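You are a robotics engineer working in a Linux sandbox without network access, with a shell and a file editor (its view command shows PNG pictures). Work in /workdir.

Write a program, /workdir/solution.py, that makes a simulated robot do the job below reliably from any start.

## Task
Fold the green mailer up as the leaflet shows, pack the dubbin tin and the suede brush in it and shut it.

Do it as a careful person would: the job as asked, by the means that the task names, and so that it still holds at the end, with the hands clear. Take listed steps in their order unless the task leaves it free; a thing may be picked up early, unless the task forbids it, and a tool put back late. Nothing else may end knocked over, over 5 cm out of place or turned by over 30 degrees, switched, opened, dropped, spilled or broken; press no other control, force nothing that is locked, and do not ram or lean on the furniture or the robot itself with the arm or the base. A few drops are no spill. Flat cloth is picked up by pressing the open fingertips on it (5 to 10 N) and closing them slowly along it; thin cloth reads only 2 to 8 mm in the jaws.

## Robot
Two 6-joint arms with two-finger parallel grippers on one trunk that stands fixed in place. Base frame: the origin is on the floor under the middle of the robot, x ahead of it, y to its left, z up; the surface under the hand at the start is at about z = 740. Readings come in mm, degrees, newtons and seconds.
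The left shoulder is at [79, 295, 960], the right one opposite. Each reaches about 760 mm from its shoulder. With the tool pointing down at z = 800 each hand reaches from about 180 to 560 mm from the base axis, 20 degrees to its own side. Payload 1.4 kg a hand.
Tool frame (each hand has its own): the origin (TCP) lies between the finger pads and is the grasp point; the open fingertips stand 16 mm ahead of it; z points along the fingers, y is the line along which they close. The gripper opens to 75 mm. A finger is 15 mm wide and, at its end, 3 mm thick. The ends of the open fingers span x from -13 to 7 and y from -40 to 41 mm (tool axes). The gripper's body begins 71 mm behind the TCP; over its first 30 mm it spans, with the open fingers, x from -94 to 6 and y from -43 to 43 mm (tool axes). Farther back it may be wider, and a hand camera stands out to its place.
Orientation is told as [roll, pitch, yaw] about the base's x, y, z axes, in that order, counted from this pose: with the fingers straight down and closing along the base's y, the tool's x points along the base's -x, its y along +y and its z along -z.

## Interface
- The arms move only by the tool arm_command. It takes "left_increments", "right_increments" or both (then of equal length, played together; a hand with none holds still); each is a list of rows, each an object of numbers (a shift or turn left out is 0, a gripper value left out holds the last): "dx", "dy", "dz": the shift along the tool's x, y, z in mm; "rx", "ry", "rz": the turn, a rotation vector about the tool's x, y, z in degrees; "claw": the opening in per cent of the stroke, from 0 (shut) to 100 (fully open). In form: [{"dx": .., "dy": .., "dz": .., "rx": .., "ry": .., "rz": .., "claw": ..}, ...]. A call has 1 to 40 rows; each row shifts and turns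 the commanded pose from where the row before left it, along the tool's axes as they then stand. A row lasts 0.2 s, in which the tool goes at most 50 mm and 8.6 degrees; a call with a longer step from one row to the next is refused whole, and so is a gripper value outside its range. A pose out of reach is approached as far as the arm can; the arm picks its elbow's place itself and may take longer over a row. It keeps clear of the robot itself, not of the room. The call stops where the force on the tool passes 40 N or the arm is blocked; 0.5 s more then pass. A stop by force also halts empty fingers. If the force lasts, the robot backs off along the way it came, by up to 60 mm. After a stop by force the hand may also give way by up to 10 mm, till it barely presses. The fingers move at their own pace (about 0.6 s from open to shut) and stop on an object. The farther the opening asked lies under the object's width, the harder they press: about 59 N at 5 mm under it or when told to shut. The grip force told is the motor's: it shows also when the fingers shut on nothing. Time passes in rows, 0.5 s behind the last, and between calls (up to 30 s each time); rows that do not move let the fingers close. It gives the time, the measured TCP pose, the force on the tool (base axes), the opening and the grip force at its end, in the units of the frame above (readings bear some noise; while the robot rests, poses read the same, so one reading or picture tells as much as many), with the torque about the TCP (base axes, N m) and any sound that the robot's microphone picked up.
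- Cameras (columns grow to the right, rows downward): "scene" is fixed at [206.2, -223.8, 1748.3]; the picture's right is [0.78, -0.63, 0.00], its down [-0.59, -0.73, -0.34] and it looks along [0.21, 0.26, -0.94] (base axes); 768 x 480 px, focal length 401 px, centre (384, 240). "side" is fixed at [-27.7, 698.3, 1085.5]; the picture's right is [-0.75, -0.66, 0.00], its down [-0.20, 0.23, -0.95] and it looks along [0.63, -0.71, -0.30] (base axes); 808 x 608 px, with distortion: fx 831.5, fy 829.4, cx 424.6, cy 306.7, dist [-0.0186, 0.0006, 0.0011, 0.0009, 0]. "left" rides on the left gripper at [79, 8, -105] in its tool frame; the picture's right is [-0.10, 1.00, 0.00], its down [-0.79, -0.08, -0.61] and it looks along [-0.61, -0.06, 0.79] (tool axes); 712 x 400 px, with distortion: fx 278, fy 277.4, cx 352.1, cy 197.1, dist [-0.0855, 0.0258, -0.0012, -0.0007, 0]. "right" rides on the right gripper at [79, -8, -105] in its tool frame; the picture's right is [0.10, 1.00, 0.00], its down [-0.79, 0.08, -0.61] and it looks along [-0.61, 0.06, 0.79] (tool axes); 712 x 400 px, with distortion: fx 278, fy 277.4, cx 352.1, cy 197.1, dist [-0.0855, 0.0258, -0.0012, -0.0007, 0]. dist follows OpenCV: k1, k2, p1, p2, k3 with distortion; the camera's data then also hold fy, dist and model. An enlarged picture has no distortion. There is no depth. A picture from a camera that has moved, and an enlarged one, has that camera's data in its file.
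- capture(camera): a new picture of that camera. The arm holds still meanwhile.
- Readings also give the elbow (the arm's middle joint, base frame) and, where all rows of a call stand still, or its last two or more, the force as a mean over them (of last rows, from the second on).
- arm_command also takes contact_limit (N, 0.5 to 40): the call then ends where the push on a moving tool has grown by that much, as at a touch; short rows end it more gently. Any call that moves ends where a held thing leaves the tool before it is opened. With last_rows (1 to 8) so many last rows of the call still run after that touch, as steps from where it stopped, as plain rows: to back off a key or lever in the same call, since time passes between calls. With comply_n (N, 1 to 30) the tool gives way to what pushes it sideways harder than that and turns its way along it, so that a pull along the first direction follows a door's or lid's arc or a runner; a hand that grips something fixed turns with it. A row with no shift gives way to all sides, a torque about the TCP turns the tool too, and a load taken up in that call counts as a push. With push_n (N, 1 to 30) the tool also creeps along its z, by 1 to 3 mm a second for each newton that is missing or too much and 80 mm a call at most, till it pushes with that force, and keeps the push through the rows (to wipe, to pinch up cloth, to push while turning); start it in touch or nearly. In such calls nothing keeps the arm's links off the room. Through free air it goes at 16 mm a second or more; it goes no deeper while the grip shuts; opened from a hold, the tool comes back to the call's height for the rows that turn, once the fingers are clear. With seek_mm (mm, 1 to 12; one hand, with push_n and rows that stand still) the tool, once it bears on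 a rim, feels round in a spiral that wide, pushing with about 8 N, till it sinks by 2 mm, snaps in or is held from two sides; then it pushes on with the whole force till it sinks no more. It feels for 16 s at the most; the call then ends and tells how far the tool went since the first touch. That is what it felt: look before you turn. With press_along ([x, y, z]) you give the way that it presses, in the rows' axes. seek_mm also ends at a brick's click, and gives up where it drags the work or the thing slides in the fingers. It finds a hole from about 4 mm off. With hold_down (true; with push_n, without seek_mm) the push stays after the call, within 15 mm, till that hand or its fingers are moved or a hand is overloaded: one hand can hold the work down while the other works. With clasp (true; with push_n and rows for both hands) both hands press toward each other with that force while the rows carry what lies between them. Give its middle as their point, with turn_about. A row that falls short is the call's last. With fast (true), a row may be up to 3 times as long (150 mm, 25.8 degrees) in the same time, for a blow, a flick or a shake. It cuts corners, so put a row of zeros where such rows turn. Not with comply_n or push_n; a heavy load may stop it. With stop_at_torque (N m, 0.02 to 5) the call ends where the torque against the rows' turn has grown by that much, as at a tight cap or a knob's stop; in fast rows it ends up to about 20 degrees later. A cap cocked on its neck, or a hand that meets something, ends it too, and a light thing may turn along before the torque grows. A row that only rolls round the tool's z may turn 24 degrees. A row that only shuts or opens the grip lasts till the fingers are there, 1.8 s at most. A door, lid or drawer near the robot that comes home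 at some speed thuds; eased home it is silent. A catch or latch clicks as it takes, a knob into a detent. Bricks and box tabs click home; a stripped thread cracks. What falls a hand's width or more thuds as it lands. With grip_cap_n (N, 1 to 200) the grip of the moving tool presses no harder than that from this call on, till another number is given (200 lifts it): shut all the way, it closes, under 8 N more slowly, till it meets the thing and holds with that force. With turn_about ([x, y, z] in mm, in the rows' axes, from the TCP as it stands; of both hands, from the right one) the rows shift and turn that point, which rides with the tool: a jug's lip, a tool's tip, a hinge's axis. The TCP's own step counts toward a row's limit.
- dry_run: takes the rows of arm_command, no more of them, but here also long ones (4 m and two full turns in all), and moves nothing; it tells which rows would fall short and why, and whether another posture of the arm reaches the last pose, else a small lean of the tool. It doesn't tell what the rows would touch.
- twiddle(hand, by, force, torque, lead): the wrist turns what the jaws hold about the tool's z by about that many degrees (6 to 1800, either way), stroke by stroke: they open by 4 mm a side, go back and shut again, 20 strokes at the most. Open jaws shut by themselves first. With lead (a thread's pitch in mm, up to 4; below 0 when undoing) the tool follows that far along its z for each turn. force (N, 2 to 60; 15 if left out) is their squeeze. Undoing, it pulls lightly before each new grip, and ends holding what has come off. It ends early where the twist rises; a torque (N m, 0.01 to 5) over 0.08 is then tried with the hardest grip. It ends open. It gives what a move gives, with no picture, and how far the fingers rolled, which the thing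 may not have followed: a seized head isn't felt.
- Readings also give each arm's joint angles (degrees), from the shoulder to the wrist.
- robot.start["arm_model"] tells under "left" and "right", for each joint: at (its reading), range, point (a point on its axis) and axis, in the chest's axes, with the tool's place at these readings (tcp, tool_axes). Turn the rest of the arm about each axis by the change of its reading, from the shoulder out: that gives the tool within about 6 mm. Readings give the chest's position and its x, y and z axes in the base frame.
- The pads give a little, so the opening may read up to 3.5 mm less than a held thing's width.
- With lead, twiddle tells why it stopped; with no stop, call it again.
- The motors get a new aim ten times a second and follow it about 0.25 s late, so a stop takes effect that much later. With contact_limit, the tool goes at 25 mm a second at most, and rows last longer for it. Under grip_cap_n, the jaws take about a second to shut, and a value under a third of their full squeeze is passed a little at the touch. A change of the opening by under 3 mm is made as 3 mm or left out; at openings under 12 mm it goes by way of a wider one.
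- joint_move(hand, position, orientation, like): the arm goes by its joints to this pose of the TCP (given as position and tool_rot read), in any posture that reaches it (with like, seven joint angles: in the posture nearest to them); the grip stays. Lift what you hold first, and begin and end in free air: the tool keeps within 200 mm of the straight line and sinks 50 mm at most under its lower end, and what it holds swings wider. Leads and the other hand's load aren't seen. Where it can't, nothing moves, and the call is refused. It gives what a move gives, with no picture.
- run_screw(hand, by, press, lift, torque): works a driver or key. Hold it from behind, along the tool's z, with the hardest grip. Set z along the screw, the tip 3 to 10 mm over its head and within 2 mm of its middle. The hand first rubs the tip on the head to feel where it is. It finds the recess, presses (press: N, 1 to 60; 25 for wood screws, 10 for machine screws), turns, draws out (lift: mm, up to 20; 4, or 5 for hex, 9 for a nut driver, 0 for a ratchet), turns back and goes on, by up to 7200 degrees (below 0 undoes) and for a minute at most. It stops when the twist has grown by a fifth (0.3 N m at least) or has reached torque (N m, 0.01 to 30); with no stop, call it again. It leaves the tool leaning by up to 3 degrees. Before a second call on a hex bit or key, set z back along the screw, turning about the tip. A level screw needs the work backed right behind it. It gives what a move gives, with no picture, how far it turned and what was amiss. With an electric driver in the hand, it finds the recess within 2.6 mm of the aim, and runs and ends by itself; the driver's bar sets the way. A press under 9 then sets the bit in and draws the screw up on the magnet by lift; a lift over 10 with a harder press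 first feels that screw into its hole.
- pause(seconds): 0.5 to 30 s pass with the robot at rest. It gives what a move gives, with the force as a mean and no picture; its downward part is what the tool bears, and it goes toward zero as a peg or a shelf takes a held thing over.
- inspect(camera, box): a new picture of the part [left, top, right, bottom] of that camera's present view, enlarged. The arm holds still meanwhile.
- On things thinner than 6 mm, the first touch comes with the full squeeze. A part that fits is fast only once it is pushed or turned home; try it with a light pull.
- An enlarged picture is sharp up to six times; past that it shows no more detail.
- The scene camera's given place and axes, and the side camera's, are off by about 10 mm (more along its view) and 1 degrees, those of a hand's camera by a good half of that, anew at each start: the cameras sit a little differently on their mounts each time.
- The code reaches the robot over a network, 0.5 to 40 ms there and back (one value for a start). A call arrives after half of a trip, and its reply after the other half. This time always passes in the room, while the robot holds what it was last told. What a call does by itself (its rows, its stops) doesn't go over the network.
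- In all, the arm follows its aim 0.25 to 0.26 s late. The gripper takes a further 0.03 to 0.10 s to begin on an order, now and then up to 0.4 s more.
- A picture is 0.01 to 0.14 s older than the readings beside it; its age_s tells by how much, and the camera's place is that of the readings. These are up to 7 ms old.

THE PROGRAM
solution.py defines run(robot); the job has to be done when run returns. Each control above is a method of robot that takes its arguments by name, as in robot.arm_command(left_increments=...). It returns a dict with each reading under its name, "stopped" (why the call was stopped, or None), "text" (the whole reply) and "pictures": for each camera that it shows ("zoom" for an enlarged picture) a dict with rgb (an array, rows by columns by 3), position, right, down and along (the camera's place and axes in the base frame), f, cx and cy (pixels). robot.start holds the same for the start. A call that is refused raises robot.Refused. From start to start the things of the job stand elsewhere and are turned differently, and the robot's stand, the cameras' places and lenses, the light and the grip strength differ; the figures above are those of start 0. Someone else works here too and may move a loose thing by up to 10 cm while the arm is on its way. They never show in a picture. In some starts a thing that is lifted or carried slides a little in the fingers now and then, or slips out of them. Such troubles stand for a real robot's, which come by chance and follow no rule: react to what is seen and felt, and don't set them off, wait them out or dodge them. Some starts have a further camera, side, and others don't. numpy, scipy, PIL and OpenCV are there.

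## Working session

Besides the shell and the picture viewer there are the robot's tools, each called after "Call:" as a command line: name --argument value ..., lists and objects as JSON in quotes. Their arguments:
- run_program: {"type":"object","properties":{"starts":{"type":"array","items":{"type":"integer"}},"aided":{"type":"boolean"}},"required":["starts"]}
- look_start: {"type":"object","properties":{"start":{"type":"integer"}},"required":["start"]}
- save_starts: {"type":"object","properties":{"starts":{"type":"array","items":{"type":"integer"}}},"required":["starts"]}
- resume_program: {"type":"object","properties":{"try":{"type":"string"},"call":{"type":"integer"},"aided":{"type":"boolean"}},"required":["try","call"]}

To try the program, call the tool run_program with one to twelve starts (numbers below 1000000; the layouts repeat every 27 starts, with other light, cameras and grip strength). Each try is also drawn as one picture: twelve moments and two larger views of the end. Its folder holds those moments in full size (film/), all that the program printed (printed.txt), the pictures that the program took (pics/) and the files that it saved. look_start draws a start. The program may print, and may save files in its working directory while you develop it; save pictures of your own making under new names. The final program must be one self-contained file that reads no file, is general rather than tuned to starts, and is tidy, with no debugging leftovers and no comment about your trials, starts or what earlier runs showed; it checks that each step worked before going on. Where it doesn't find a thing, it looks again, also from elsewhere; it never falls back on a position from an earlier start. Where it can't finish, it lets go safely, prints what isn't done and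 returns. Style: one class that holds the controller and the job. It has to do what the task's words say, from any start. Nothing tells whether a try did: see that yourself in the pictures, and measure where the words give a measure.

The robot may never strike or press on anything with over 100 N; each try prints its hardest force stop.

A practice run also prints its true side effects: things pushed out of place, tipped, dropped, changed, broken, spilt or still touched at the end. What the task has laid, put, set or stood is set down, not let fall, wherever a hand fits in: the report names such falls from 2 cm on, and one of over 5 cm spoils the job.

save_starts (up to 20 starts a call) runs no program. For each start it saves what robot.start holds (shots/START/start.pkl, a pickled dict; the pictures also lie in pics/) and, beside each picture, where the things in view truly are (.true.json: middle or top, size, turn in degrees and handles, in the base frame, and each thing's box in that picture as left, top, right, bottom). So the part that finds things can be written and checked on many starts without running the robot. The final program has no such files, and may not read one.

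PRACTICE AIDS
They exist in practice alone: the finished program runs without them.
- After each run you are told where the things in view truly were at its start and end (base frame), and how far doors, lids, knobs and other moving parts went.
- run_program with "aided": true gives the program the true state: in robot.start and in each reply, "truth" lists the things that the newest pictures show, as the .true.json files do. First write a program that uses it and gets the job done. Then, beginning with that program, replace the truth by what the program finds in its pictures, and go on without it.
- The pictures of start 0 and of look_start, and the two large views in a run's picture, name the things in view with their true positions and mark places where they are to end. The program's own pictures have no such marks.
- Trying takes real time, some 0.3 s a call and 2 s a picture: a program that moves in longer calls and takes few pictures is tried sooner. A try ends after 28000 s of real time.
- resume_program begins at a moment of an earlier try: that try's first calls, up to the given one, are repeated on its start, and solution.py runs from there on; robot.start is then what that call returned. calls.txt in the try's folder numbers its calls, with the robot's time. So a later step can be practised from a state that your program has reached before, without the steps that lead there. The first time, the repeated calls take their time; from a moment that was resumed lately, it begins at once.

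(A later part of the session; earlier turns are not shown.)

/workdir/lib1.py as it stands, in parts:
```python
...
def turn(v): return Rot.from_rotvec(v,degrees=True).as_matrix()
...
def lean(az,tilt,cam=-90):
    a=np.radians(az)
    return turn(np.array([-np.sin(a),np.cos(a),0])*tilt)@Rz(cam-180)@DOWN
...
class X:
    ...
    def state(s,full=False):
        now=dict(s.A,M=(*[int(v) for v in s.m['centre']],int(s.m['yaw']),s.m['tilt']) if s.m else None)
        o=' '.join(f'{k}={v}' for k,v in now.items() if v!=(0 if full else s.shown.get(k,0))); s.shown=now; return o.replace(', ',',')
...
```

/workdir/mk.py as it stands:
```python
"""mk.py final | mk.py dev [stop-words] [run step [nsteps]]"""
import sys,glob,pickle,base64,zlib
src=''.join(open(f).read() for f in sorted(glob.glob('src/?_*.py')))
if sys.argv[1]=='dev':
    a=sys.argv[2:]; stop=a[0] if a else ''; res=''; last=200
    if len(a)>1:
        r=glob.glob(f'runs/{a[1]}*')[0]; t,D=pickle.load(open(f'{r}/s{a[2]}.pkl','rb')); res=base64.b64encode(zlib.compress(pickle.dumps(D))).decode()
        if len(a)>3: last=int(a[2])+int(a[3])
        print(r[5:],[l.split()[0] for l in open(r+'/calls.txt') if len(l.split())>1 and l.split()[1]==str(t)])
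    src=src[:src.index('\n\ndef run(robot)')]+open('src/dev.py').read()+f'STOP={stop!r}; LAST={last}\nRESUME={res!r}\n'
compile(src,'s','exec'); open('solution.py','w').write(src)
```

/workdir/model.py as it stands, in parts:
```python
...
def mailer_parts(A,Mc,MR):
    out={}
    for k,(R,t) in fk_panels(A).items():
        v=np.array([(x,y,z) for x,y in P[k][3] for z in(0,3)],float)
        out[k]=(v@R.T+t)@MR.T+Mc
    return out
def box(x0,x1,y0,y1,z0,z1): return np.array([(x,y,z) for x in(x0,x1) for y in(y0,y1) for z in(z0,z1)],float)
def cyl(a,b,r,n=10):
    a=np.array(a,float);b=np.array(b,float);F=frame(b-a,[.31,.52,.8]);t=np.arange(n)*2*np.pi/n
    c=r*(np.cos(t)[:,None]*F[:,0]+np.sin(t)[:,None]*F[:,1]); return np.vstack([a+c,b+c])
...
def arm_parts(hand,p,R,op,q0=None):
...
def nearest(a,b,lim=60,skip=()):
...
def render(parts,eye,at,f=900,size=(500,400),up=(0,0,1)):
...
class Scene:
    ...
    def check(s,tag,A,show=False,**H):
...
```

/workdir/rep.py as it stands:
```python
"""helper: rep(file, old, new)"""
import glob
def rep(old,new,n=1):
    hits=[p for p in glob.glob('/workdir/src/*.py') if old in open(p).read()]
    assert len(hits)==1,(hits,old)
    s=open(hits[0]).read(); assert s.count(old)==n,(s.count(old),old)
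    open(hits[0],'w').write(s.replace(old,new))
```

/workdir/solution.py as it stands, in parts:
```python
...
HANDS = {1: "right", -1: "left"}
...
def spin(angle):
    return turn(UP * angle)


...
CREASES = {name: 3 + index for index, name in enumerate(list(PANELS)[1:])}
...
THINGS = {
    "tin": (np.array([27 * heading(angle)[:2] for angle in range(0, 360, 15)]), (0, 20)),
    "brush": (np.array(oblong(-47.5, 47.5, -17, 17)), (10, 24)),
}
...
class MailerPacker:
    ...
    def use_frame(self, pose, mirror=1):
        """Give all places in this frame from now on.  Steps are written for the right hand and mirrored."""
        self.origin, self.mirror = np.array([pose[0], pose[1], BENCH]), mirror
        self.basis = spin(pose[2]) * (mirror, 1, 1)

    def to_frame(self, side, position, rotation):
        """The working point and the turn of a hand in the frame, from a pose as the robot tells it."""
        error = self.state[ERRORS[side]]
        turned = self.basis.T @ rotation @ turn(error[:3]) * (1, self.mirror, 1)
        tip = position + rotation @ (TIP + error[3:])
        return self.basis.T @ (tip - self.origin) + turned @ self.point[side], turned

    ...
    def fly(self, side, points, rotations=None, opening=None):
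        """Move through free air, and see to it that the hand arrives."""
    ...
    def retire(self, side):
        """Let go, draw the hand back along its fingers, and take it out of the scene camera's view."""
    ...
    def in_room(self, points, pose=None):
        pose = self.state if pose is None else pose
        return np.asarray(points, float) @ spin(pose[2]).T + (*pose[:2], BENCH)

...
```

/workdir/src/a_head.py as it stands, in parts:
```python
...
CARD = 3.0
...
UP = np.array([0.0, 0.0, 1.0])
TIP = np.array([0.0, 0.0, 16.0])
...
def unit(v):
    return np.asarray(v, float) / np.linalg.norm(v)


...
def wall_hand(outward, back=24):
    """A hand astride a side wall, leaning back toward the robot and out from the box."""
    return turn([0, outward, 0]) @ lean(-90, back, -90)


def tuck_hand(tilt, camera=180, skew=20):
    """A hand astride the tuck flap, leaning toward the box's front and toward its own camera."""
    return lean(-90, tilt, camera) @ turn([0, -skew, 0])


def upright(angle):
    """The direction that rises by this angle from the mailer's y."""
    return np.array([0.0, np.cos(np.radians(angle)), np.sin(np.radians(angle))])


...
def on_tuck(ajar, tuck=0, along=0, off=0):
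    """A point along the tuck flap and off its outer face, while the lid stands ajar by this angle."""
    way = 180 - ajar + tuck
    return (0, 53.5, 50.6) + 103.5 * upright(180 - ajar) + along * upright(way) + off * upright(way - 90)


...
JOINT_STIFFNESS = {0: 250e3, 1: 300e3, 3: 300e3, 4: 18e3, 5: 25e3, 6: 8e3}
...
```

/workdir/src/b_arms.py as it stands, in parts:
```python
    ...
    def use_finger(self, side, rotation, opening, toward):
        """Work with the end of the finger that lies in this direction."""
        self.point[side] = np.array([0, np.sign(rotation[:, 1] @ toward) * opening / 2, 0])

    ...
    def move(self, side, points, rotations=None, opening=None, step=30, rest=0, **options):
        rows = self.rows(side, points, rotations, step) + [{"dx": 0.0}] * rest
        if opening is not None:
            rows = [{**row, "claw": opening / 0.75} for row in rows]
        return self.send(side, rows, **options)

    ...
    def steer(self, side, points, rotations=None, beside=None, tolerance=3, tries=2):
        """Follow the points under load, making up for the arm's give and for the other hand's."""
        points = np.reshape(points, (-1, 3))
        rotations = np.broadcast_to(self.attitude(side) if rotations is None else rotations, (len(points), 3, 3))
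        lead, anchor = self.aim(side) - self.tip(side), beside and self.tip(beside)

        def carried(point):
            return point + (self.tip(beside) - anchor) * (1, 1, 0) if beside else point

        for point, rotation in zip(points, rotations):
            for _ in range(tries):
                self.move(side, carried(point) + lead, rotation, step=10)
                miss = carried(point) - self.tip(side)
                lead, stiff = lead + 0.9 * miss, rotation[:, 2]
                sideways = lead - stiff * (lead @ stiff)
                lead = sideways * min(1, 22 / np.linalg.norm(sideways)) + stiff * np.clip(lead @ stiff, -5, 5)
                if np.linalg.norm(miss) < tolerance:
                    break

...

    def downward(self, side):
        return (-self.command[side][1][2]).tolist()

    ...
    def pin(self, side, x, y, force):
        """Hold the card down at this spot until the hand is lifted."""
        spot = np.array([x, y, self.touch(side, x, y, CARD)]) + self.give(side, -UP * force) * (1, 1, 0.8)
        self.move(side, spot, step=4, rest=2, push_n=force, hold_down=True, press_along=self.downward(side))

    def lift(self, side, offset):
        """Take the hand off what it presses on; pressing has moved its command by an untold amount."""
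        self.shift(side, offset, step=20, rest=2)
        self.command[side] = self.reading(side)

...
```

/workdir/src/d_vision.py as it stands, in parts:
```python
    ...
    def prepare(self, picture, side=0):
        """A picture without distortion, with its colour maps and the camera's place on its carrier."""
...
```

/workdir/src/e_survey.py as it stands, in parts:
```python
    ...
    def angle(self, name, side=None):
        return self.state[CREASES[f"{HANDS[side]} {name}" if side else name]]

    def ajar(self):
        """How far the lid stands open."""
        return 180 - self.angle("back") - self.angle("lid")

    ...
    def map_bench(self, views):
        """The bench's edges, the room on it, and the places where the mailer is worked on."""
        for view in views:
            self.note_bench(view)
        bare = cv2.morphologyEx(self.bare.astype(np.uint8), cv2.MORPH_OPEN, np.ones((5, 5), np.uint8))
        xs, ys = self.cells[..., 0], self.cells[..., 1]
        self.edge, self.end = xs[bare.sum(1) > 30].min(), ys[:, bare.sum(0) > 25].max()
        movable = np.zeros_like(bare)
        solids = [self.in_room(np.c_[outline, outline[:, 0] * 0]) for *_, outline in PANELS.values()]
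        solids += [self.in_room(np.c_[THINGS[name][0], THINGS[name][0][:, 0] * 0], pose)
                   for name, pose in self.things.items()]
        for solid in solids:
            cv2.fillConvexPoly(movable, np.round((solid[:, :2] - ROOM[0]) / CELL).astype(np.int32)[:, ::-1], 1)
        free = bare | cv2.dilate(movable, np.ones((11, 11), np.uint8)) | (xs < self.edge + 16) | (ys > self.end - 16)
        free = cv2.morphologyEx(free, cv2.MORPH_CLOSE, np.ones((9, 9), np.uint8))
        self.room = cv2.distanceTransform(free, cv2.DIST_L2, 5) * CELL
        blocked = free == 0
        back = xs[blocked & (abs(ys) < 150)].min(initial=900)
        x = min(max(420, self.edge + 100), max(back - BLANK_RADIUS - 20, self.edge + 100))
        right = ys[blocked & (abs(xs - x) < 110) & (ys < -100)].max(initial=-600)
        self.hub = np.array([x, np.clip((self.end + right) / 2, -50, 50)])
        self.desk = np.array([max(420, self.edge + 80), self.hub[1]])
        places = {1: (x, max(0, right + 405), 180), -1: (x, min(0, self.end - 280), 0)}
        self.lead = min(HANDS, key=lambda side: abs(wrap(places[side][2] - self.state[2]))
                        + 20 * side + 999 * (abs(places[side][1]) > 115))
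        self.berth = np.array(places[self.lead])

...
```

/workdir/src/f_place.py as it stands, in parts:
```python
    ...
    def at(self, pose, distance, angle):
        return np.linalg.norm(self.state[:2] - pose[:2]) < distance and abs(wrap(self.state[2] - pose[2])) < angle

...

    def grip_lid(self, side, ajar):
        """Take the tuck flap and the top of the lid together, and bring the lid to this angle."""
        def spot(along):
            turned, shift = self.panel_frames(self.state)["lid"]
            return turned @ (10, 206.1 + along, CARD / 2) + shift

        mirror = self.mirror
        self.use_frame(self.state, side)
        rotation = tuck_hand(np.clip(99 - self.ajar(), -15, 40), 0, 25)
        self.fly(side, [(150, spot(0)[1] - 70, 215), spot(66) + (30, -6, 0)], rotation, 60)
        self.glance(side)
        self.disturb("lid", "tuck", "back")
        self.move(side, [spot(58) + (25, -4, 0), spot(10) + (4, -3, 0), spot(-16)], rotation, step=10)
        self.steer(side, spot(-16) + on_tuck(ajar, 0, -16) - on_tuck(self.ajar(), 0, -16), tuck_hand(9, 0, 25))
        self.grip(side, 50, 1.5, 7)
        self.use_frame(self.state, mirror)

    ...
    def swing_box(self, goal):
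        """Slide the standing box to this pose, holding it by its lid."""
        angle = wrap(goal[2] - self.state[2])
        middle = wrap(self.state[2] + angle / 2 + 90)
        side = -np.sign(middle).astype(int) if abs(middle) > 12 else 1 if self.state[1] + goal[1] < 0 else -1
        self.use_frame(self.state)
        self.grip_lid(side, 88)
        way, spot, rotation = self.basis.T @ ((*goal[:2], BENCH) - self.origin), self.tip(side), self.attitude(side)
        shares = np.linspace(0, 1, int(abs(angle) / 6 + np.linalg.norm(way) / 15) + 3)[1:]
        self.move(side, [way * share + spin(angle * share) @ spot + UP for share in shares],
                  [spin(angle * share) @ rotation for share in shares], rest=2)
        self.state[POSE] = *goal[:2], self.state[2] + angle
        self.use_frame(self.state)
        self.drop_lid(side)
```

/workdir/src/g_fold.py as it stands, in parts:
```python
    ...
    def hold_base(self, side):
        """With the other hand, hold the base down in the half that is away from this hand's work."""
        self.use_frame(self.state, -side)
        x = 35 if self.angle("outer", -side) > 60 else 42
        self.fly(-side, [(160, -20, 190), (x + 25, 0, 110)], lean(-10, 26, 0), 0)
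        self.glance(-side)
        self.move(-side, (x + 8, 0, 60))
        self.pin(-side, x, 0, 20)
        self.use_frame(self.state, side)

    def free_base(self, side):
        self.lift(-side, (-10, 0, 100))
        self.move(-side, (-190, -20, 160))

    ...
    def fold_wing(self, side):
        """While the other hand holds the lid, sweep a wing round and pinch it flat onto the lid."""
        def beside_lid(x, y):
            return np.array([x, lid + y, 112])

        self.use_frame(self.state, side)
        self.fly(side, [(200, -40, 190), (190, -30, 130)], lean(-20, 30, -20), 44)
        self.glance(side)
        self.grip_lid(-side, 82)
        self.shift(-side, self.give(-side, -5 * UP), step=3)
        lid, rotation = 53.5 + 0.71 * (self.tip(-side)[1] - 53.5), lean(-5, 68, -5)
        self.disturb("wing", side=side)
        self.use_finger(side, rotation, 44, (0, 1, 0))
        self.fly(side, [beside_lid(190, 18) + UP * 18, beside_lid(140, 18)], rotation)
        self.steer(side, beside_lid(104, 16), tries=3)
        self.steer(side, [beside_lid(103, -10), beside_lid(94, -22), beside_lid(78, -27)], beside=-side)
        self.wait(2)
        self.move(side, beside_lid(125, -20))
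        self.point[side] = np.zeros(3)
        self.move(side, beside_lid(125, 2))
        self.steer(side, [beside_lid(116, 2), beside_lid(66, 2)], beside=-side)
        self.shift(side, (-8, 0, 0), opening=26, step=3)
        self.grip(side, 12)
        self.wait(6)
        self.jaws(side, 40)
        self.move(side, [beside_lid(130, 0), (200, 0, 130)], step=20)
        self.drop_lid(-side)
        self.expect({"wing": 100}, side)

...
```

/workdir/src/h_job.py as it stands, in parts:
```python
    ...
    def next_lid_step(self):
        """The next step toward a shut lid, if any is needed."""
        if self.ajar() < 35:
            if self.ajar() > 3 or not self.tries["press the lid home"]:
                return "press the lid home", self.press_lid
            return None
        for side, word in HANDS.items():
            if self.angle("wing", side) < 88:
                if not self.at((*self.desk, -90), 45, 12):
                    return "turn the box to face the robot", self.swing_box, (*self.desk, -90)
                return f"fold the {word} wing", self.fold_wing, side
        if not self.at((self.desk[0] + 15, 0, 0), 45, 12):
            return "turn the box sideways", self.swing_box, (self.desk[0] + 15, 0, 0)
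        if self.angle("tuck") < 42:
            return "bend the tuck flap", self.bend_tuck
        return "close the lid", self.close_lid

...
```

```bash
cd /workdir && sed -n 70,140p model.py; ls runs/072_start1/film
```

```text
        e=np.r_[p-pp,150*Rot.from_matrix(Rt@R.T).as_rotvec()]
        if np.linalg.norm(e)<.3: break
        Jm=np.zeros((6,6))
        for k,i in enumerate(J):
            a=Ts[i][0]@m['axis'][i]; c=Ts[i][0]@m['point'][i]+Ts[i][1]
            Jm[:,k]=np.r_[np.cross(a,pp-c),150*a]
        dq=np.degrees(np.linalg.solve(Jm.T@Jm+25*np.eye(6),Jm.T@e)); dq*=min(1,15/max(abs(dq).max(),1e-9))
        q[J]+=dq; q=np.clip(q,lo,hi)
    return q,np.linalg.norm(e)
def arm_parts(hand,p,R,op,q0=None):
    q,e=ik(hand,p,R,q0); m=AM[hand]; _,_,Ts=fk(hand,q)
    c=[Ts[i][0]@m['point'][i]+Ts[i][1] for i in range(7)]; a=[Ts[i][0]@m['axis'][i] for i in range(7)]
    o={k:v@R.T+p for k,v in gripper_parts(op,hand).items()}
    up=unit(np.cross(c[4]-c[3],a[3]))
    o['upper']=cyl(c[1],c[3],38); o['fore']=cyl(c[3]+up*50*np.sign(up[2]),c[4],36); o['wp']=cyl(c[4]-a[4]*38,c[4]+a[4]*38,36)
    w=c[5]-a[5]*((c[5]-c[4])@a[5]); dr=unit(c[5]-w)
    o['wy']=cyl(w+dr*25,w+dr*85,32); o['wl']=cyl(c[4]+dr*20,w+dr*45,30)
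    return o,q,e
def dist(A,B,it=40):
    "distance of two convex point sets (Gilbert); 0 if they overlap"
    v=A.mean(0)-B.mean(0)
    for _ in range(it):
        w=A[np.argmin(A@v)]-B[np.argmax(B@v)]; dv=v-w; n=dv@dv
        if n<1e-9 or v@dv<.05*np.linalg.norm(v): break
        v=v-dv*min(1,v@dv/n)
        if v@v<.01: return 0.
    u=unit(v); return max(0,(A@u).min()-(B@u).max(),np.linalg.norm(v)-1.5)
def nearest(a,b,lim=60,skip=()):
    out=[]
    for k,A in a.items():
        ra=np.linalg.norm(A-A.mean(0),axis=1).max()
        for l,B in b.items():
            if l in skip or k in skip: continue
            if np.linalg.norm(A.mean(0)-B.mean(0))-ra-np.linalg.norm(B-B.mean(0),axis=1).max()>lim: continue
            out.append((round(float(dist(A,B))),k,l))
    return sorted(o for o in out if o[0]<lim)
def render(parts,eye,at,f=900,size=(500,400),up=(0,0,1)):
    eye=np.array(eye,float); z=unit(np.array(at)-eye); x=unit(np.cross(z,up)); y=np.cross(z,x)
    W,H=size; im=np.full((H,W,3),235,np.uint8); zb=np.zeros((H,W)); U,V=np.meshgrid(np.arange(W),np.arange(H))
    for v,col in parts:
        c=(v-eye)@np.stack([x,y,z],1)
        if c[:,2].min()<20: continue
        uv=c[:,:2]/c[:,2:]*f+[W/2,H/2]; h=ConvexHull(c)
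        for s,eq in zip(h.simplices,h.equations):
            if eq[3]<=0: continue
            m=np.zeros((H,W),np.uint8); cv2.fillConvexPoly(m,np.round(uv[s]*8).astype(np.int32),1,shift=3); m=m>0
            iz=-(eq[0]*(U[m]-W/2)/f+eq[1]*(V[m]-H/2)/f+eq[2])/eq[3]; iz=np.clip(iz,1/c[s,2].max(),1/c[s,2].min())
            ok=iz>zb[m]; yy,xx=V[m][ok],U[m][ok]; zb[yy,xx]=iz[ok]
            im[yy,xx]=np.array(col)*(.55+.45*abs(eq[:3]@unit([.4,.7,.6])))
    return im
class Scene:
    def __init__(s,xc=420,yc=0,yaw=-90): s.Mc=np.array([xc,yc,740.]); s.MR=Rz(yaw); s.ims=[]
    def check(s,tag,A,show=False,**H):
        mp=mailer_parts(A,s.Mc,s.MR); arms={}; txt=tag
        for h,(p,R,op,*pt) in H.items():
            Rw=s.MR@R; arms[h],q,e=arm_parts(h,s.Mc+s.MR@np.array(p,float)-Rw@(pt[0] if pt else TIP),Rw,op)
            low=min((v[:,2].min()-740,k) for k,v in arms[h].items() if k[:2] not in('f+','f-'))
            seen=set(); nn=[]
            for d_,a,b in nearest(arms[h],mp,15):
                if (a[:2],b) not in seen: seen.add((a[:2],b)); nn.append(f'{a}/{b}:{d_}')
            txt+=f"\n  {h[0]} q={np.round(q[J]).astype(int)} {'UNREACH %.0f'%e if e>1 else ''} low={low[0]:.0f}{low[1]} "+' '.join(nn)
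            bm=nearest(arms[h],{'beam':box(-60,130,-480,480,850,900)},30,('upper',))
            if bm: txt+=f' BEAM{bm[0]}'
        if len(arms)==2: txt+=f"\n  LR {nearest(arms['left'],arms['right'])[:2]}"
        print(txt)
        if show:
            parts=[(v,(60,170,90)) for v in mp.values()]+[(v,(220,130,130) if h=='left' else (130,150,230)) for h in arms for v in arms[h].values()]
            c=s.Mc+[0,0,70]
            im=np.hstack([render(parts,c+e,c,1500,(420,330),up) for e,up in(([-1300,0,350],(0,0,1)),([0,-1300,250],(0,0,1)),([0,0,1500],(1,0,0)))])
            cv2.putText(im,tag,(5,18),0,.6,(0,0,0),2); s.ims.append(im); cv2.imwrite('/workdir/v/m.png',np.vstack(s.ims)[...,::-1])
def lean(az,tilt,cam=-90):
00_0s.png
01_24s.png
02_48s.png
03_78s.png
04_104s.png
05_136s.png
06_169s.png
07_210s.png
08_267s.png
09_361s.png
10_452s.png
11_548s.png
```

```bash
cd /workdir && python3 mk.py final && cp solution.py final_mod.py && python3 - <<'E'
import model as M, final_mod as S, numpy as np
A=dict(F=76,B=87,lid=2,tuck=-5,lfe=-13,lbe=-13,rfe=-13,rbe=-13)
sc=M.Scene(437,35,-91); Mi=np.diag([-1,1,1.]); My=np.diag([1,-1,1.])
for az,t in((-10,26),(-25,28),(-35,30)):
  for z in(17,3):
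    sc.check(f'{az} z{z}',A,az==-10 and z==17,left=(np.array([-42,0,z]),Mi@S.lean(az,t,0)@My,0))
E
grep -n "def hold\|def holder\|lean(" lib1.py | head -40
```

```text
-10 z17
  l q=[ 27  39 102  23  69 -61]  low=79cam wy/tuck:0 f+0/base:14 f-0/base:14
-10 z3
  l q=[ 27  41 103  20  69 -61]  low=65cam wy/tuck:0 f+0/base:3 f-0/base:3
-25 z17
  l q=[ 28  35 111  11  73 -59]  low=73body f+0/base:14 f-0/base:14
-25 z3
  l q=[ 28  37 111   8  73 -59]  low=59body f+0/base:3 f-0/base:3 wy/tuck:12 body/F:14
-35 z17
  l q=[ 30  33 117   3  77 -58]  low=69body f-0/base:13 f+0/base:14
-35 z3
  l q=[ 30  36 117   0  77 -58]  low=55body f+0/base:3 f-0/base:3 body/F:7 body/lfe:13
15:def lean(az,tilt,cam=-90):
132:    pc=c0-d.Mc+Rz(yaw0)@[*c,0]; P={}; R=lean(180,tilt,180); al=[float(v) for v in R.T@[0,0,-1.]]
147:def hold(d,h,x,y,R,f=20):
162:def hold(d,h,x,y,R,f=20):
199:    H=lean(-90,12,cam)
202:    R=lean(90,8,cam); d.finger(h,R,75,(0,1,0))
205:    d.mv(h,[[0,256,z-1],[0,248.5-pre,z-1.5]],[R,lean(90,12,cam)],step=5,tag='load')
222:    return HANDS[s>0],HANDS[s<0],(lambda p:np.array(p,float)*[s,1,1]),(lambda az,t,cam:lean(az,t,cam) if s>0 else lean(180-az,t,180-cam))
266:    return turn([0,s*out,0])@lean(-90,back,-90)
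484:    R=lambda t:lean(-90,t,0)@turn([0,-8,0]); X=np.array([10,0,0]); d.pt[h]=TIP; jaws(d,h,60)
493:def TR(s,t): return lean(-90,t,0 if s>0 else 180)@turn([0,-25,0])
580:    d.free(h,[[-80,160,170],[0,130,70],[0,85,36]],lean(95,60,185)); d.mv(h,[0,58,36],step=8,tag='stop')
581:def TT(t): return lean(-90,t,180)@turn([0,-20,0])
```

View /workdir/v/m.png

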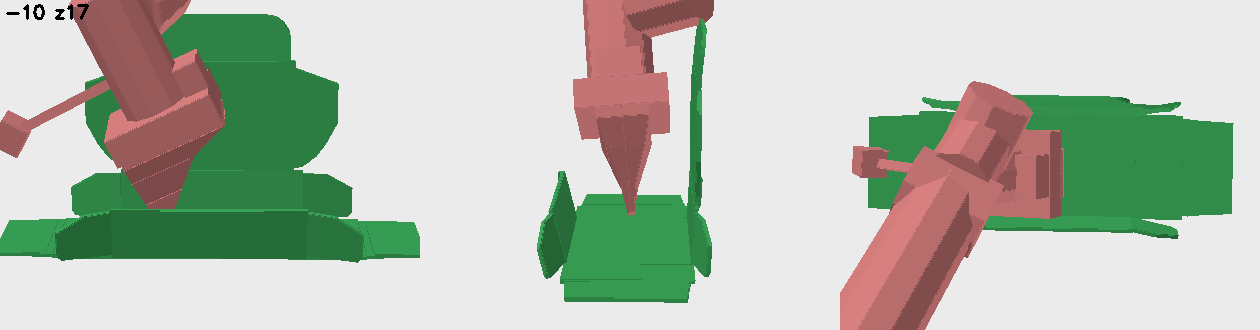

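```bash
cd /workdir && grep -n "hold(" lib1.py runs/05[0-3]*/solution.py runs/04[4-9]*/solution.py | grep -v "def hold" | sed 's/.*hold(/hold(/' | sort | uniq -c | sort -rn | head -12
cat > dry.py <<'E'
"""offline: run steps of the real program on an ideal robot; report clearances.  import dry; dry.go(pose, angles, 'step', args)"""
import os,pickle,sys,importlib,numpy as np,glob
import model as M
from scipy.spatial.transform import Rotation as Rot
src=''.join(open(f).read() for f in sorted(glob.glob('/workdir/src/?_*.py'))); S=type(sys)('S'); exec(compile(src,'S','exec'),S.__dict__)
NM={'front':'F','back':'B','lid':'lid','tuck':'tuck'}
for w in('left','right'): NM.update({f'{w} front ear':w[0]+'fe',f'{w} back ear':w[0]+'be',f'{w} outer':w[0].upper()+'O',f'{w} top':w[0].upper()+'T',f'{w} inner':w[0].upper()+'I',f'{w} wing':w[0]+'w'})
class Rb: start=pickle.load(open('/workdir/shots/0/start.pkl','rb')); Refused=ValueError
class D(S.MailerPacker):
    def __init__(s,pose,A,lim=8,show=(),fing=False):
        s.op={1:0,-1:0}; s.command={k:(np.array([310,-400*k,971.]),S.DOWN) for k in(1,-1)}; c=dict(s.command); super().__init__(Rb); s.q={1:None,-1:None}
        s.state[:3]=pose; s.goal=''; s.lim=lim; s.n=0; s.show=show; s.fing=fing; s.ims=[]; s.arm={}; s.edge=250; s.lead=1
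        for n,k in S.CREASES.items(): s.state[k]=A.get(NM[n],0)
    def reading(s,side): return s.command[side]
    def opening(s,side): return s.op[side]
    def glance(s,side): s.use_frame(s.state,s.mirror)
    def wait(s,t): pass
    def check_grip(s,*a): pass
    def give(s,side,f): return np.zeros(3)
    def place_arm(s,side,p): s.command[side]=(p+S.UP*756,S.DOWN); s.busy.discard(side); s.arm.pop(side,None)
    def touch(s,side,x,y,level=0): s.fly(side,[(x,y,level+30),(x,y,level)]); return level
    def rows(s,side,*a,**k): s.c0=s.command[side]; return super().rows(side,*a,**k)
    def send(s,side,rows,**o):
        s.busy.add(side); s.n+=1; h=S.HANDS[side]
        for r in rows:
            if 'claw' in r: s.op[side]=r['claw']*.75
        p,R=s.c0 if rows and 'dy' in rows[0] else s.command[side]; worst={}
        mp=M.mailer_parts({NM[n]:s.state[k] for n,k in S.CREASES.items()},np.array([*s.state[:2],740.]),S.spin(s.state[2]))
        for n,t in s.things.items(): mp[n]=s.in_room([(*c,z) for c in S.THINGS[n][0] for z in(0,S.THINGS[n][1][1])],t)
        def note(k,d):
            if k not in worst or d<worst[k][0]: worst[k]=(d,s.to_frame(side,p,R)[0].round().astype(int).tolist())
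        for r in rows:
            if 'dy' not in r and r is not rows[0]: continue
            p=p+R@[r.get(k,0) for k in('dx','dy','dz')]; R=R@S.turn([r.get(k,0) for k in('rx','ry','rz')])
            a,s.q[side],e=M.arm_parts(h,p,R,s.op[side],s.q[side]); s.arm[side]=a
            if e>3: note('UNREACH',-e)
            if abs(s.q[side][6])>112: note('j7',-abs(s.q[side][6]))
            for d,x,y in M.nearest({k:v for k,v in a.items() if k not in('upper',) and (s.fing or k[:2] not in('f+','f-'))},mp,s.lim): note(f'{x}/{y}',d)
            low=min((v[:,2].min()-740,k) for k,v in a.items() if k[:2] not in('f+','f-'))
            if low[0]<8: note('bench/'+low[1],low[0])
            for d,x,y in M.nearest(a,{'beam':M.box(-60,130,-480,480,850,900),'trunk':M.box(-120,110,-160,160,700,1250)},25,('upper',)): note(y+'/'+x,d)
            if -side in s.arm:
                for d,x,y in M.nearest(a,s.arm[-side],25)[:1]: note('LR',d)
        fr=sys._getframe(1); nm=[]
        while fr.f_code.co_name!='go': nm.append(fr.f_code.co_name); fr=fr.f_back
        if worst: print(f" {s.n} {h[0]} {'.'.join(n for n in nm[::-1][1:] if n not in('move','shift'))}",' '.join(f"{k}:{d:.0f}@{','.join(map(str,w))}" for k,(d,w) in worst.items()))
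        if s.n in s.show:
            parts=[(v,(60,170,90)) for v in mp.values()]+[(v,(220,130,130) if k<0 else (130,150,230)) for k in s.arm for v in s.arm[k].values()]; c=np.array([*s.state[:2],810.])
            s.ims.append(np.hstack([M.render(parts,c+e,c,1300,(400,300),up) for e,up in(([-1300,0,350],(0,0,1)),([0,-1300,250],(0,0,1)),([0,0,1500],(1,0,0)))])); M.cv2.imwrite('/workdir/v/m.png',np.vstack(s.ims)[...,::-1])
        return False
def go(pose,A,step,*args,things={},**k):
    d=D(pose,A,**k); d.things={n:np.array(t,float) for n,t in things.items()}; d.find_thing=lambda v,n,p,r:(1,p); d.capture=lambda *a:None; d.desk=np.array([430,0.]); d.hub=d.desk
    print(step,*args,pose); getattr(d,step)(*args)
    for side in sorted(d.busy,key=lambda side:-d.reading(side)[0][2]): d.retire(side)
    return d
E
time python3 - <<'E'
from dry import go
A=dict(F=76,B=87,lid=2,tuck=-5,lfe=-13,lbe=-13,rfe=-13,rbe=-13)
for x in(400,430,460): go((x,30,-90),A,'fold_ears',1)
go((430,30,-90),A,'fold_ears',-1)
E
```

```text
     11 hold(d,o,0,-72,H,24); pre=30
     11 hold(d,o,*P([-45,0,0])[:2],L(190,28,180),20)
      8 hold(d,h,*P([42,0,0])[:2],L(-10,28,0),20)
      3 hold(d,h,*P([x,0,0])[:2],L(-10,26,0),20)
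      1 hold(d,o,0,22,lean(90,25,0),14); d.snap(h,save=False); d.setM()
      1 hold(d,o,0,20,lean(90,25,0),16); d.snap(h,save=False); d.setM()
      1 hold(d,h,0,-18,lean(-90,20,0),16)
fold_ears 1 (400, 30, -90)
 3 l hold_base.pin.touch.fly wy/tuck:0@42,0,3
 4 l hold_base.pin wy/tuck:0@42,0,3
 7 r  body/rfe:6@54,-36,21
 10 r  body/rw:3@55,35,21
 13 l free_base.lift wy/tuck:1@-44,0,20
fold_ears 1 (430, 30, -90)
 3 l hold_base.pin.touch.fly wy/tuck:0@42,0,3
 4 l hold_base.pin wy/tuck:0@42,0,3
 7 r  body/rfe:6@54,-36,21
 10 r  body/rw:3@55,35,21
 13 l free_base.lift wy/tuck:0@-44,0,20
fold_ears 1 (460, 30, -90)
 3 l hold_base.pin.touch.fly wy/tuck:0@42,0,3
 4 l hold_base.pin wy/tuck:0@42,0,3
 7 r  body/rfe:6@54,-36,21
 10 r  body/rw:3@55,35,21
 13 l free_base.lift wy/tuck:0@-44,0,20
fold_ears -1 (430, 30, -90)
 3 r hold_base.pin.touch.fly wy/tuck:0@42,0,3
 4 r hold_base.pin wy/tuck:0@42,0,3
 7 l  body/lfe:6@54,-36,21
 10 l  body/lw:3@55,35,21
 13 r free_base.lift wy/tuck:3@-44,0,20
real	0m11.056s
user	0m11.137s
sys	0m0.054s
```

```bash
cd /workdir && cat > t6.py <<'E'
import model as M, dry, numpy as np, itertools
S=dry.S
Mi=np.diag([-1,1,1.]); My=np.diag([1,-1,1.])
np.set_printoptions(precision=0,suppress=True)
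for pose,p in (((391,61,-88),(152,-96,59)),((391,61,-88),(143,-95,46)),((391,61,-88),(118,-92,17)),((420,30,-90),(118,-92,17)),((445,30,-90),(118,-92,17))):
    R=S.spin(pose[2])@Mi@S.lean(-15,58,-105)@My; tip=S.spin(pose[2])@Mi@p+[*pose[:2],740]
    a,q,e=M.arm_parts('left',tip-R@S.TIP,R,0); print(pose,p,q,M.nearest(a,{'beam':M.box(-60,130,-480,480,850,900),'sh':M.cyl((60,300,900),(60,300,1010),50)},70,('upper',))[:3],M.nearest({'upper':a['upper']},{k:a[k] for k in('cam','body','motor','wy')})[:2])
res=[]
for x,y,az,t,cam in itertools.product((26,32),(0,-8),(-10,-20,-30),(31,36),(0,-20)):
    w=[]
    for pose in((425,40,-95),(465,-40,-85)):
        R=S.spin(pose[2])@Mi@S.lean(az,t,cam)@My; tip=S.spin(pose[2])@Mi@[x,y,3]+[*pose[:2],740]
        a,q,e=M.arm_parts('left',tip-R@S.TIP,R,0)
        for A in(dict(F=88,B=88,lid=8,tuck=-5,lfe=92,lbe=92,LO=90,LT=80,LI=99),dict(F=88,B=80,lid=0,tuck=-5,lfe=0,lbe=0)):
            mp=M.mailer_parts(A,np.array([*pose[:2],740.]),S.spin(pose[2])); mp.pop('base'); w+=M.nearest(a,mp,30)[:1]
    res.append((min(w),x,y,az,t,cam))
for r in sorted(res)[::-1][:12]: print(r)
E
python3 t6.py
```

```text
(391, 61, -88) (152, -96, 59) [-17.  25.   0. 144.  11.  32.  -0.] [(38, 'cam', 'beam'), (54, 'cam', 'sh'), (57, 'stalk', 'beam')] []
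(391, 61, -88) (143, -95, 46) [-15.  28.   0. 145.   3.  32.   4.] [(41, 'cam', 'beam'), (58, 'stalk', 'beam'), (64, 'cam', 'sh')] []
(391, 61, -88) (118, -92, 17) [ -9.  36.   0. 148. -16.  33.  15.] [(51, 'cam', 'beam'), (69, 'stalk', 'beam')] []
(420, 30, -90) (118, -92, 17) [ -2.  38.   0. 141. -20.  34.  24.] [] []
(445, 30, -90) (118, -92, 17) [ -2.  40.   0. 135. -15.  34.  24.] [] []
((7, 'f-2', 'F'), 32, -8, -30, 31, 0)
((7, 'f-2', 'F'), 26, -8, -30, 31, 0)
((5, 'wy', 'tuck'), 26, 0, -30, 31, 0)
((5, 'f-2', 'F'), 26, -8, -30, 36, -20)
((4, 'f-3', 'F'), 26, -8, -30, 36, 0)
((4, 'f-2', 'F'), 32, -8, -30, 36, -20)
((4, 'body', 'F'), 32, -8, -30, 36, 0)
((3, 'wy', 'tuck'), 32, 0, -30, 31, 0)
((3, 'wy', 'tuck'), 32, -8, -20, 36, 0)
((2, 'body', 'F'), 32, 0, -30, 36, 0)
((2, 'body', 'F'), 26, 0, -30, 36, 0)
((1, 'wy', 'tuck'), 26, -8, -20, 36, 0)
```

```bash
cd /workdir && cat > t6.py <<'E'
import model as M, dry, numpy as np, itertools
S=dry.S
Mi=np.diag([-1,1,1.]); My=np.diag([1,-1,1.])
poses=((430,40,-95),(465,-30,-85))
W=[]
for pose in poses:
    w=[]
    for p,R,op in(((54,-36,21),S.lean(-15,58,-105),0),((55,35,21),S.lean(-32,58,-122),0),((85,0,10),S.wall_hand(0),34),((99,0,70),S.wall_hand(-4),5),((85,0,60),S.wall_hand(0),30),((55,-52,30),S.lean(-60,45,-120),0)):
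        R=S.spin(pose[2])@R; w.append(M.arm_parts('right',S.spin(pose[2])@p+[*pose[:2],740]-R@S.TIP,R,op)[0])
    W.append(w)
def ev(v,vb=0):
    x,y,az,t,cam=v; w=[]; lr=[]
    for pose,ws in zip(poses,W):
        R=S.spin(pose[2])@Mi@S.lean(az,t,cam)@My; tip=S.spin(pose[2])@Mi@[x,y,3]+[*pose[:2],740]
        a,q,e=M.arm_parts('left',tip-R@S.TIP,R,0); a.pop('upper')
        for A in(dict(F=88,B=89,lid=3,tuck=-3,lfe=92,lbe=92,LO=90,LT=80,LI=99),dict(F=88,B=80,lid=0,tuck=-5,lfe=-10,lbe=-10)):
            mp=M.mailer_parts(A,np.array([*pose[:2],740.]),S.spin(pose[2])); mp={k:mp[k] for k in('F','B','lid','tuck','lfe','lbe','lw','LO','LI','LT')}; w+=M.nearest(a,mp,25)[:1]
        for b in ws: lr+=M.nearest(a,b,45)[:1]
    w=min(w+[(25,)]); lr=min(lr+[(45,)])
    if vb: print(np.round(v),w,lr)
    return min(w[0],(lr[0]-18)*.8)-t/20
rng=np.random.default_rng(0)
for v in([30,-4,-30,31,0],[32,10,-40,36,-20],[30,0,-45,33,-45]):
    v=np.array(v,float); b=ev(v,1)
    for i in range(70):
        u=v+rng.normal(size=5)*[4,5,6,3,10]*(1 if i<40 else .5); e=ev(u)
        if e>=b: b,v=e,u
    ev(v,1)
E
time python3 t6.py
```

```text
[ 30.  -4. -30.  31.   0.] (7, 'body', 'F') (18, 'wy', 'wy')
[ 34. -11. -26.  31.  -2.] (6, 'f-2', 'F') (26, 'f-2', 'body')
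[ 32.  10. -40.  36. -20.] (5, 'body', 'F') (18, 'body', 'body')
[ 39.  -4. -26.  30.  -3.] (6, 'wy', 'tuck') (29, 'f-2', 'body')
[ 30.   0. -45.  33. -45.] (2, 'body', 'lid') (18, 'body', 'body')
[  26.  -21.  -39.    2. -128.] (0, 'body', 'lid') (21, 'cam', 'body')
real	1m19.227s
user	1m19.025s
sys	0m0.084s
```

```bash
cd /workdir
python3 - <<'E'
from rep import rep
old=open('src/b_arms.py').read(); old=old[old.index('    def give('):old.index('    def downward(')]
rep(old,'''    def bear_down(self, side, force, **options):
        """Command the pose that makes the soft arm press down with this force and stay as it stands."""
        arm, angles = self.arms[HANDS[side]], self.reply[f"{HANDS[side]}_joint angles"]
        position, facing = self.reading(side)
        point, turned = self.to_frame(side, position, facing)
        rotation, shift, lead, bend = np.eye(3), self.chest, -0.05 * force * UP, np.zeros(3)
        for joint, stiffness in JOINT_STIFFNESS.items():
            axis, pivot = unit(arm["axis"][joint]), np.array(arm["point"][joint])
            lever = np.cross(rotation @ axis, position + facing @ TIP - rotation @ pivot - shift)
            give = -force * lever[2] / stiffness
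            lead, bend = lead + lever * give, bend + rotation @ axis * np.degrees(give)
            swing = turn(axis * (angles[joint] - arm["at"][joint]))
            rotation, shift = rotation @ swing, rotation @ (pivot - swing @ pivot) + shift
        self.move(side, point + lead @ self.basis * (1, 1, 0.8), turn(bend @ self.basis * self.mirror) @ turned,
                  step=4, **options)

''')
rep('''        spot = np.array([x, y, self.touch(side, x, y, CARD)]) + self.give(side, -UP * force) * (1, 1, 0.8)
        self.move(side, spot, step=4, rest=2, push_n=force, hold_down=True, press_along=self.downward(side))
''','''        self.touch(side, x, y, CARD)
        self.bear_down(side, force, rest=2, push_n=force, hold_down=True, press_along=self.downward(side))
''')
rep('''        self.shift(side, offset, step=20, rest=2)
        self.command''','''        point, rotation = self.to_frame(side, *self.reading(side))
        self.move(side, [point + UP * 12, point + UP * 12 + offset], rotation, step=20, rest=2)
        self.command''')
rep("self.shift(-side, self.give(-side, -5 * UP), step=3)","self.bear_down(-side, 5)")
rep('''        x = 35 if self.angle("outer", -side) > 60 else 42
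        self.fly(-side, [(160, -20, 190), (x + 25, 0, 110)], lean(-10, 26, 0), 0)
        self.glance(-side)
        self.move(-side, (x + 8, 0, 60))
        self.pin(-side, x, 0, 20)
''','''        self.fly(-side, [(160, -40, 190), (60, -10, 110)], lean(-24, 30, 0), 0)
        self.glance(-side)
        self.move(-side, (42, -5, 60))
        self.pin(-side, 36, -4, 20)
''')
rep("self.move(-side, (-190, -20, 160))","self.move(-side, (-190, -40, 160))")
rep("lead, stiff = lead + 0.9 * miss, rotation[:, 2]","lead, stiff = lead + 0.7 * miss, rotation[:, 2]")
rep("def grip_lid(self, side, ajar):","def grip_lid(self, side):")
rep("and bring the lid to this angle.","and hold the lid leaning a little forward.")
rep("self.steer(side, spot(-16) + on_tuck(ajar, 0, -16) - on_tuck(self.ajar(), 0, -16), tuck_hand(9, 0, 25))","self.steer(side, on_tuck(82, 0, -16) + (10, 0, 0), tuck_hand(9, 0, 25), tries=3)")
rep("self.grip_lid(side, 88)","self.grip_lid(side)")
rep("self.grip_lid(-side, 82)","self.grip_lid(-side)")
rep("self.desk = np.array([max(420, self.edge + 80), self.hub[1]])","self.desk = np.array([445.0, self.hub[1]])")
rep("self.at((*self.desk, -90), 45, 12)","self.at((*self.desk, -90), 32, 10)",2)
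rep("(self.desk[0] + 15, 0, 0), 45, 12","(self.desk[0] - 10, 0, 0), 40, 12")
rep("self.swing_box, (self.desk[0] + 15, 0, 0)","self.swing_box, (self.desk[0] - 10, 0, 0)")
E
sed -i 's/    def give(s,side,f): return np.zeros(3)/    def bear_down(s,*a,**k): pass/' dry.py
cat > t7.py <<'E'
from dry import go
import sys
P=(445,30,-90)
go((420,40,180),{},'lift_tuck',1)
go((420,40,180),dict(lid=18),'break_creases',1)
go((420,40,180),dict(F=20,B=31,lid=30,tuck=-5),'raise_front',1)
A=dict(F=86,B=87,lid=2,tuck=-5,lfe=-13,lbe=-13,rfe=-13,rbe=-13)
go((420,40,180),A,'swing_box',(445,30,-90))
for P in((420,40,-97),(470,-40,-83)):
    for s in(1,-1): go(P,A,'fold_ears',s)
P=(445,30,-90)
A.update(lfe=92,lbe=92,rfe=92,rbe=92)
go(P,A,'curl_flap',1)
go(P,{**A,'RT':62,'RI':8},'raise_side',1)
go(P,{**A,'RO':42,'RT':45,'RI':8,'F':76,'B':76},'square_walls',1)
go(P,{**A,'RO':90,'RT':80,'RI':99},'roll_wall',1)
A.update(RO=90,RT=80,RI=99,LO=90,LT=80,LI=99)
go(P,A,'pack','brush',things=dict(brush=(500,-250,20)),fing=1,lim=3)
go(P,A,'pack','tin',things=dict(brush=(450,0,0),tin=(450,300,0)),fing=1,lim=3)
go(P,A,'fold_wing',1)
A.update(lw=100,rw=100)
go(P,A,'swing_box',(435,0,0))
go((435,0,0),A,'bend_tuck')
E
python3 t7.py 2>&1 | cut -c1-250
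```

```text
lift_tuck 1 (420, 40, 180)
break_creases 1 (420, 40, 180)
 12 r follow LR:0@20,6,166
 13 r follow LR:0@20,6,162
raise_front 1 (420, 40, 180)
swing_box (445, 30, -90) (420, 40, 180)
 1 r grip_lid.fly trunk/fore:0@147,26,215
 5 r  body/tuck:6@-66,20,138
fold_ears 1 (420, 40, -97)
 6 r  body/rfe:0@54,-36,21
 9 r  body/rw:3@55,35,21
fold_ears -1 (420, 40, -97)
 6 l  body/lfe:0@54,-36,21
 9 l  body/lw:3@55,35,21
fold_ears 1 (470, -40, -83)
 6 r  body/rfe:0@54,-36,21
 9 r  body/rw:3@55,35,21
fold_ears -1 (470, -40, -83)
 6 l  body/lfe:0@54,-36,21
 9 l  body/lw:3@55,35,21
curl_flap 1 (445, 30, -90)
 6 r  body/rw:4@175,0,-1
 7 r  body/rw:2@174,0,8 body/tuck:1@122,0,38 body/lid:2@117,0,36 LR:9@108,0,33
 8 r  body/lid:5@132,0,37 body/tuck:6@132,0,37
raise_side 1 (445, 30, -90)
 7 r  body/tuck:3@113,0,65
 8 r jaws body/tuck:4@99,0,70
square_walls 1 (445, 30, -90)
 5 r fly body/rw:0@68,85,28
 6 r  body/rw:0@68,79,28 body/RI:0@68,52,28
 7 r  body/rw:0@68,55,28 body/RI:1@68,55,28
roll_wall 1 (445, 30, -90)
 5 r fly body/tuck:5@85,0,85
 6 r press body/tuck:4@99,0,55 body/lid:4@98,0,47 body/rw:2@98,0,39 LR:20@95,0,9
 7 r  body/rw:4@85,0,12 body/lid:5@85,0,12
 8 r  body/rw:4@85,0,13 body/lid:5@85,0,13
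 9 r jaws body/rw:4@85,0,16 body/lid:5@85,0,16
 10 r  body/rw:4@85,0,19 body/lid:4@85,0,26
 11 r grip body/lid:4@85,0,26 body/rw:4@85,0,26
 12 r  body/rw:4@85,0,22 body/lid:5@85,0,22
 13 r  body/rw:4@85,0,18 body/lid:5@85,0,18
 14 r  body/rw:4@85,0,14 body/lid:5@85,0,14
 15 r  body/rw:4@85,0,10 body/lid:5@85,0,10
 16 r  body/rw:4@85,0,6 body/lid:5@85,0,6
 17 r  body/rw:4@85,0,2 body/lid:5@85,0,2
 18 r  body/rw:4@85,0,-2 body/lid:5@85,0,-2
 19 r jaws body/rw:4@85,0,-2 body/lid:5@85,0,-2
 20 r  body/rw:4@85,0,21 body/lid:3@85,0,44 body/tuck:4@85,0,44
pack brush (445, 30, -90)
 4 r take.grip f+0/brush:0@0,4,10 f-0/brush:0@0,4,10
 5 r take f+0/brush:0@0,4,21 f-0/brush:0@0,4,21
 9 r  f+0/brush:1@17,-1,24 f-0/brush:1@17,-1,24
 10 r  f+0/brush:0@19,1,23 f-0/brush:0@19,1,23
 11 r set_down f+0/brush:0@33,14,16 f-0/brush:2@33,14,16 f+1/brush:0@33,14,2 f-1/brush:1@33,14,5 f-0/base:0@33,14,-1 f+0/base:1@33,14,-1
 12 r jaws f+0/brush:0@33,14,-1 f+1/brush:0@33,14,-1 f-0/base:0@33,14,-1 f-3/RI:1@33,14,-1 f+0/base:2@33,14,-1
 13 r  f+0/brush:0@33,9,19
pack tin (445, 30, -90)
 4 l take.grip f+0/tin:0@0,4,10 f-0/tin:0@0,4,10
 5 l take f+0/tin:0@0,4,21 f-0/tin:0@0,4,21
 9 l  f+0/tin:2@30,6,24 f-0/tin:2@30,6,24
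 10 l set_down f+0/tin:0@30,6,21 f-0/tin:0@30,6,21 f+1/tin:0@30,6,2 f-1/tin:0@30,6,2 f+0/base:1@30,6,-1 f-0/base:1@30,6,-1
 11 l jaws f+0/base:0@30,6,-1 f+2/LI:0@30,6,-1 f+2/LT:0@30,6,-1 f+2/lfe:0@30,6,-1 f+3/LI:0@30,6,-1 f+3/LT:0@30,6,-1 f+3/LO:1@30,6,-1 f+1/lfe:2@30,6,-1 f+2/LO:2@30,6,-1 f-0/base:2@30,6,-1 f-1/brush:2@30,6,-1
fold_wing 1 (445, 30, -90)
swing_box (435, 0, 0) (445, 30, -90)
bend_tuck (435, 0, 0)
```

```bash
cd /workdir && python3 - <<'E'
from rep import rep
rep("[(150, spot(0)[1] - 70, 215), spot(66) + (30, -6, 0)]","[spot(66) + (60, -6, 15), spot(66) + (30, -6, 0)]")
rep("def wall_hand(outward, back=24):","def wall_hand(outward, back=27):")
rep('''        path = ((174, 12), (169, 25), (160, 36), (148, 42), (132, 42), (122, 38), (108, 33))
        self.move(side, [(x, 0, z + height) for x, height in path], step=6)
''','''        self.move(side, [(174, 0, z + 12), (169, 0, z + 25), (160, 0, z + 36), (148, 0, z + 42), (132, 0, z + 42)], step=6)
        self.use_finger(side, rotation, 56, (1, 0, 0))
        self.move(side, [(130, 0, z + 41), (122, 0, z + 38), (108, 0, z + 33)], opening=56, step=4)
''')
rep("KEEP=('command'","KEEP=('command'")
rep("s.scene=s.prepare(p); s.reply=s.robot.start; return","s.scene=s.prepare(p); s.reply=s.robot.start; s.desk[0]=445; return")
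E
sed -i "s/note('LR',d)/note(f'LR({x},{y})',d)/" dry.py
python3 - <<'E'
from dry import go
A=dict(F=86,B=87,lid=2,tuck=-5,lfe=92,lbe=92,rfe=92,rbe=92);P=(445,30,-90)
go(P,A,'curl_flap',1)
go(P,{**A,'RT':62,'RI':8},'raise_side',1)
E
python3 mk.py dev 'pack' 071 6
```

```text
curl_flap 1 (445, 30, -90)
 6 r  body/rw:7@175,0,-1
 7 r  body/rw:7@175,0,3
 8 r  body/lid:6@115,0,36 body/tuck:6@112,0,34
raise_side 1 (445, 30, -90)
071_start1 ['166', '167']
```

Call:
resume_program --try "071_start1" --call 167 --aided true

```text
start 1: the program ran to its end; ended at 1116 s after 477 calls; force stops 1, the hardest at 40 N; side effects: none; picture: runs/073_start1/film.png
truly, at the start (base frame, mm): green mailer middle [440.0, 87.0, 741.0], turned -177.0 degrees; dubbin tin middle [496.0, 318.0, 750.0], turned -97.0 degrees; green mailer inside top [440.0, 83.0, 743.0], turned -177.0 degrees; suede brush middle [582.0, -161.0, 752.0], turned -90.0 degrees; boot stud middle [458.0, -550.0, 870.0], turned -90.0 degrees; scrap tray middle [410.0, -415.0, 752.0], turned -90.0 degrees; worn stud middle [502.0, -550.0, 866.0], turned -90.0 degrees; green mailer tuck flap middle [453.0, -140.0, 741.0], turned to -0.0 degrees (shut 90.0, open 0.0); green mailer right lid wing middle [355.0, -74.0, 741.0], turned to 0.0 degrees (shut 90.0, open 0.0); green mailer right front ear middle [328.0, 157.0, 741.0], turned to -0.0 degrees (shut 90.0, open 0.0); green mailer lid middle [449.0, -67.0, 741.0], turned to -0.0 degrees (shut 90.0, open 0.0)
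truly, at the end (base frame, mm): green mailer middle [420.0, 20.0, 741.0], turned -89.0 degrees; dubbin tin middle [496.0, 318.0, 750.0], turned -97.0 degrees; green mailer inside top [424.0, 20.0, 743.0], turned -89.0 degrees; suede brush middle [624.0, -192.0, 752.0], turned -163.0 degrees; boot stud middle [458.0, -550.0, 870.0], turned -90.0 degrees; scrap tray middle [410.0, -415.0, 752.0], turned -90.0 degrees; worn stud middle [502.0, -550.0, 866.0], turned -90.0 degrees; green mailer left wall top middle [418.0, 139.0, 784.0], turned to 34.1 degrees (shut 90.0, open 0.0); green mailer left inner wall middle [419.0, 117.0, 796.0], turned to 71.0 degrees (shut 90.0, open 0.0); green mailer left lid wing middle [479.0, 116.0, 843.0], turned to -0.9 degrees (shut 90.0, open 0.0); green mailer left outer wall middle [419.0, 124.0, 761.0], turned to 52.1 degrees (shut 90.0, open 0.0); green mailer left front ear middle [388.0, 105.0, 765.0], turned to 89.1 degrees (shut 90.0, open 0.0); green mailer left back ear middle [450.0, 107.0, 765.0], turned to 85.9 degrees (shut 90.0, open 0.0); green mailer right lid wing middle [482.0, -73.0, 843.0], turned to -0.1 degrees (shut 90.0, open 0.0); green mailer right wall top middle [421.0, -65.0, 791.0], turned to 79.8 degrees (shut 90.0, open 0.0); green mailer right front ear middle [391.0, -65.0, 765.0], turned to 89.5 degrees (shut 90.0, open 0.0)
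truly, parts that move: green mailer tuck flap turns from 90 (shut) to 0 (open) degrees: -0 at the start, -5.9 to -0 on the way, -5.8 at the end; green mailer right lid wing turns from 90 (shut) to 0 (open) degrees: 0 at the start, -0.1 to 0 on the way, -0.1 at the end; green mailer right front ear turns from 90 (shut) to 0 (open) degrees: -0 at the start, -12.6 to 157.1 on the way, 89.5 at the end; green mailer lid turns from 90 (shut) to 0 (open) degrees: -0 at the start, -6 to 4.4 on the way, -5.8 at the end; green mailer front wall turns from 90 (shut) to 0 (open) degrees: 75.9 at the start, 75.9 to 92.6 on the way, 89.2 at the end; green mailer left front ear turns from 90 (shut) to 0 (open) degrees: -12.6 at the start, -12.6 to 164.4 on the way, 89.1 at the end; green mailer right outer wall turns from 90 (shut) to 0 (open) degrees: 0.1 at the start, 0.1 to 90.6 on the way, 89.5 at the end; green mailer right wall top turns from 90 (shut) to 0 (open) degrees: -0 at the start, -0 to 107.5 on the way, 79.8 at the end
```

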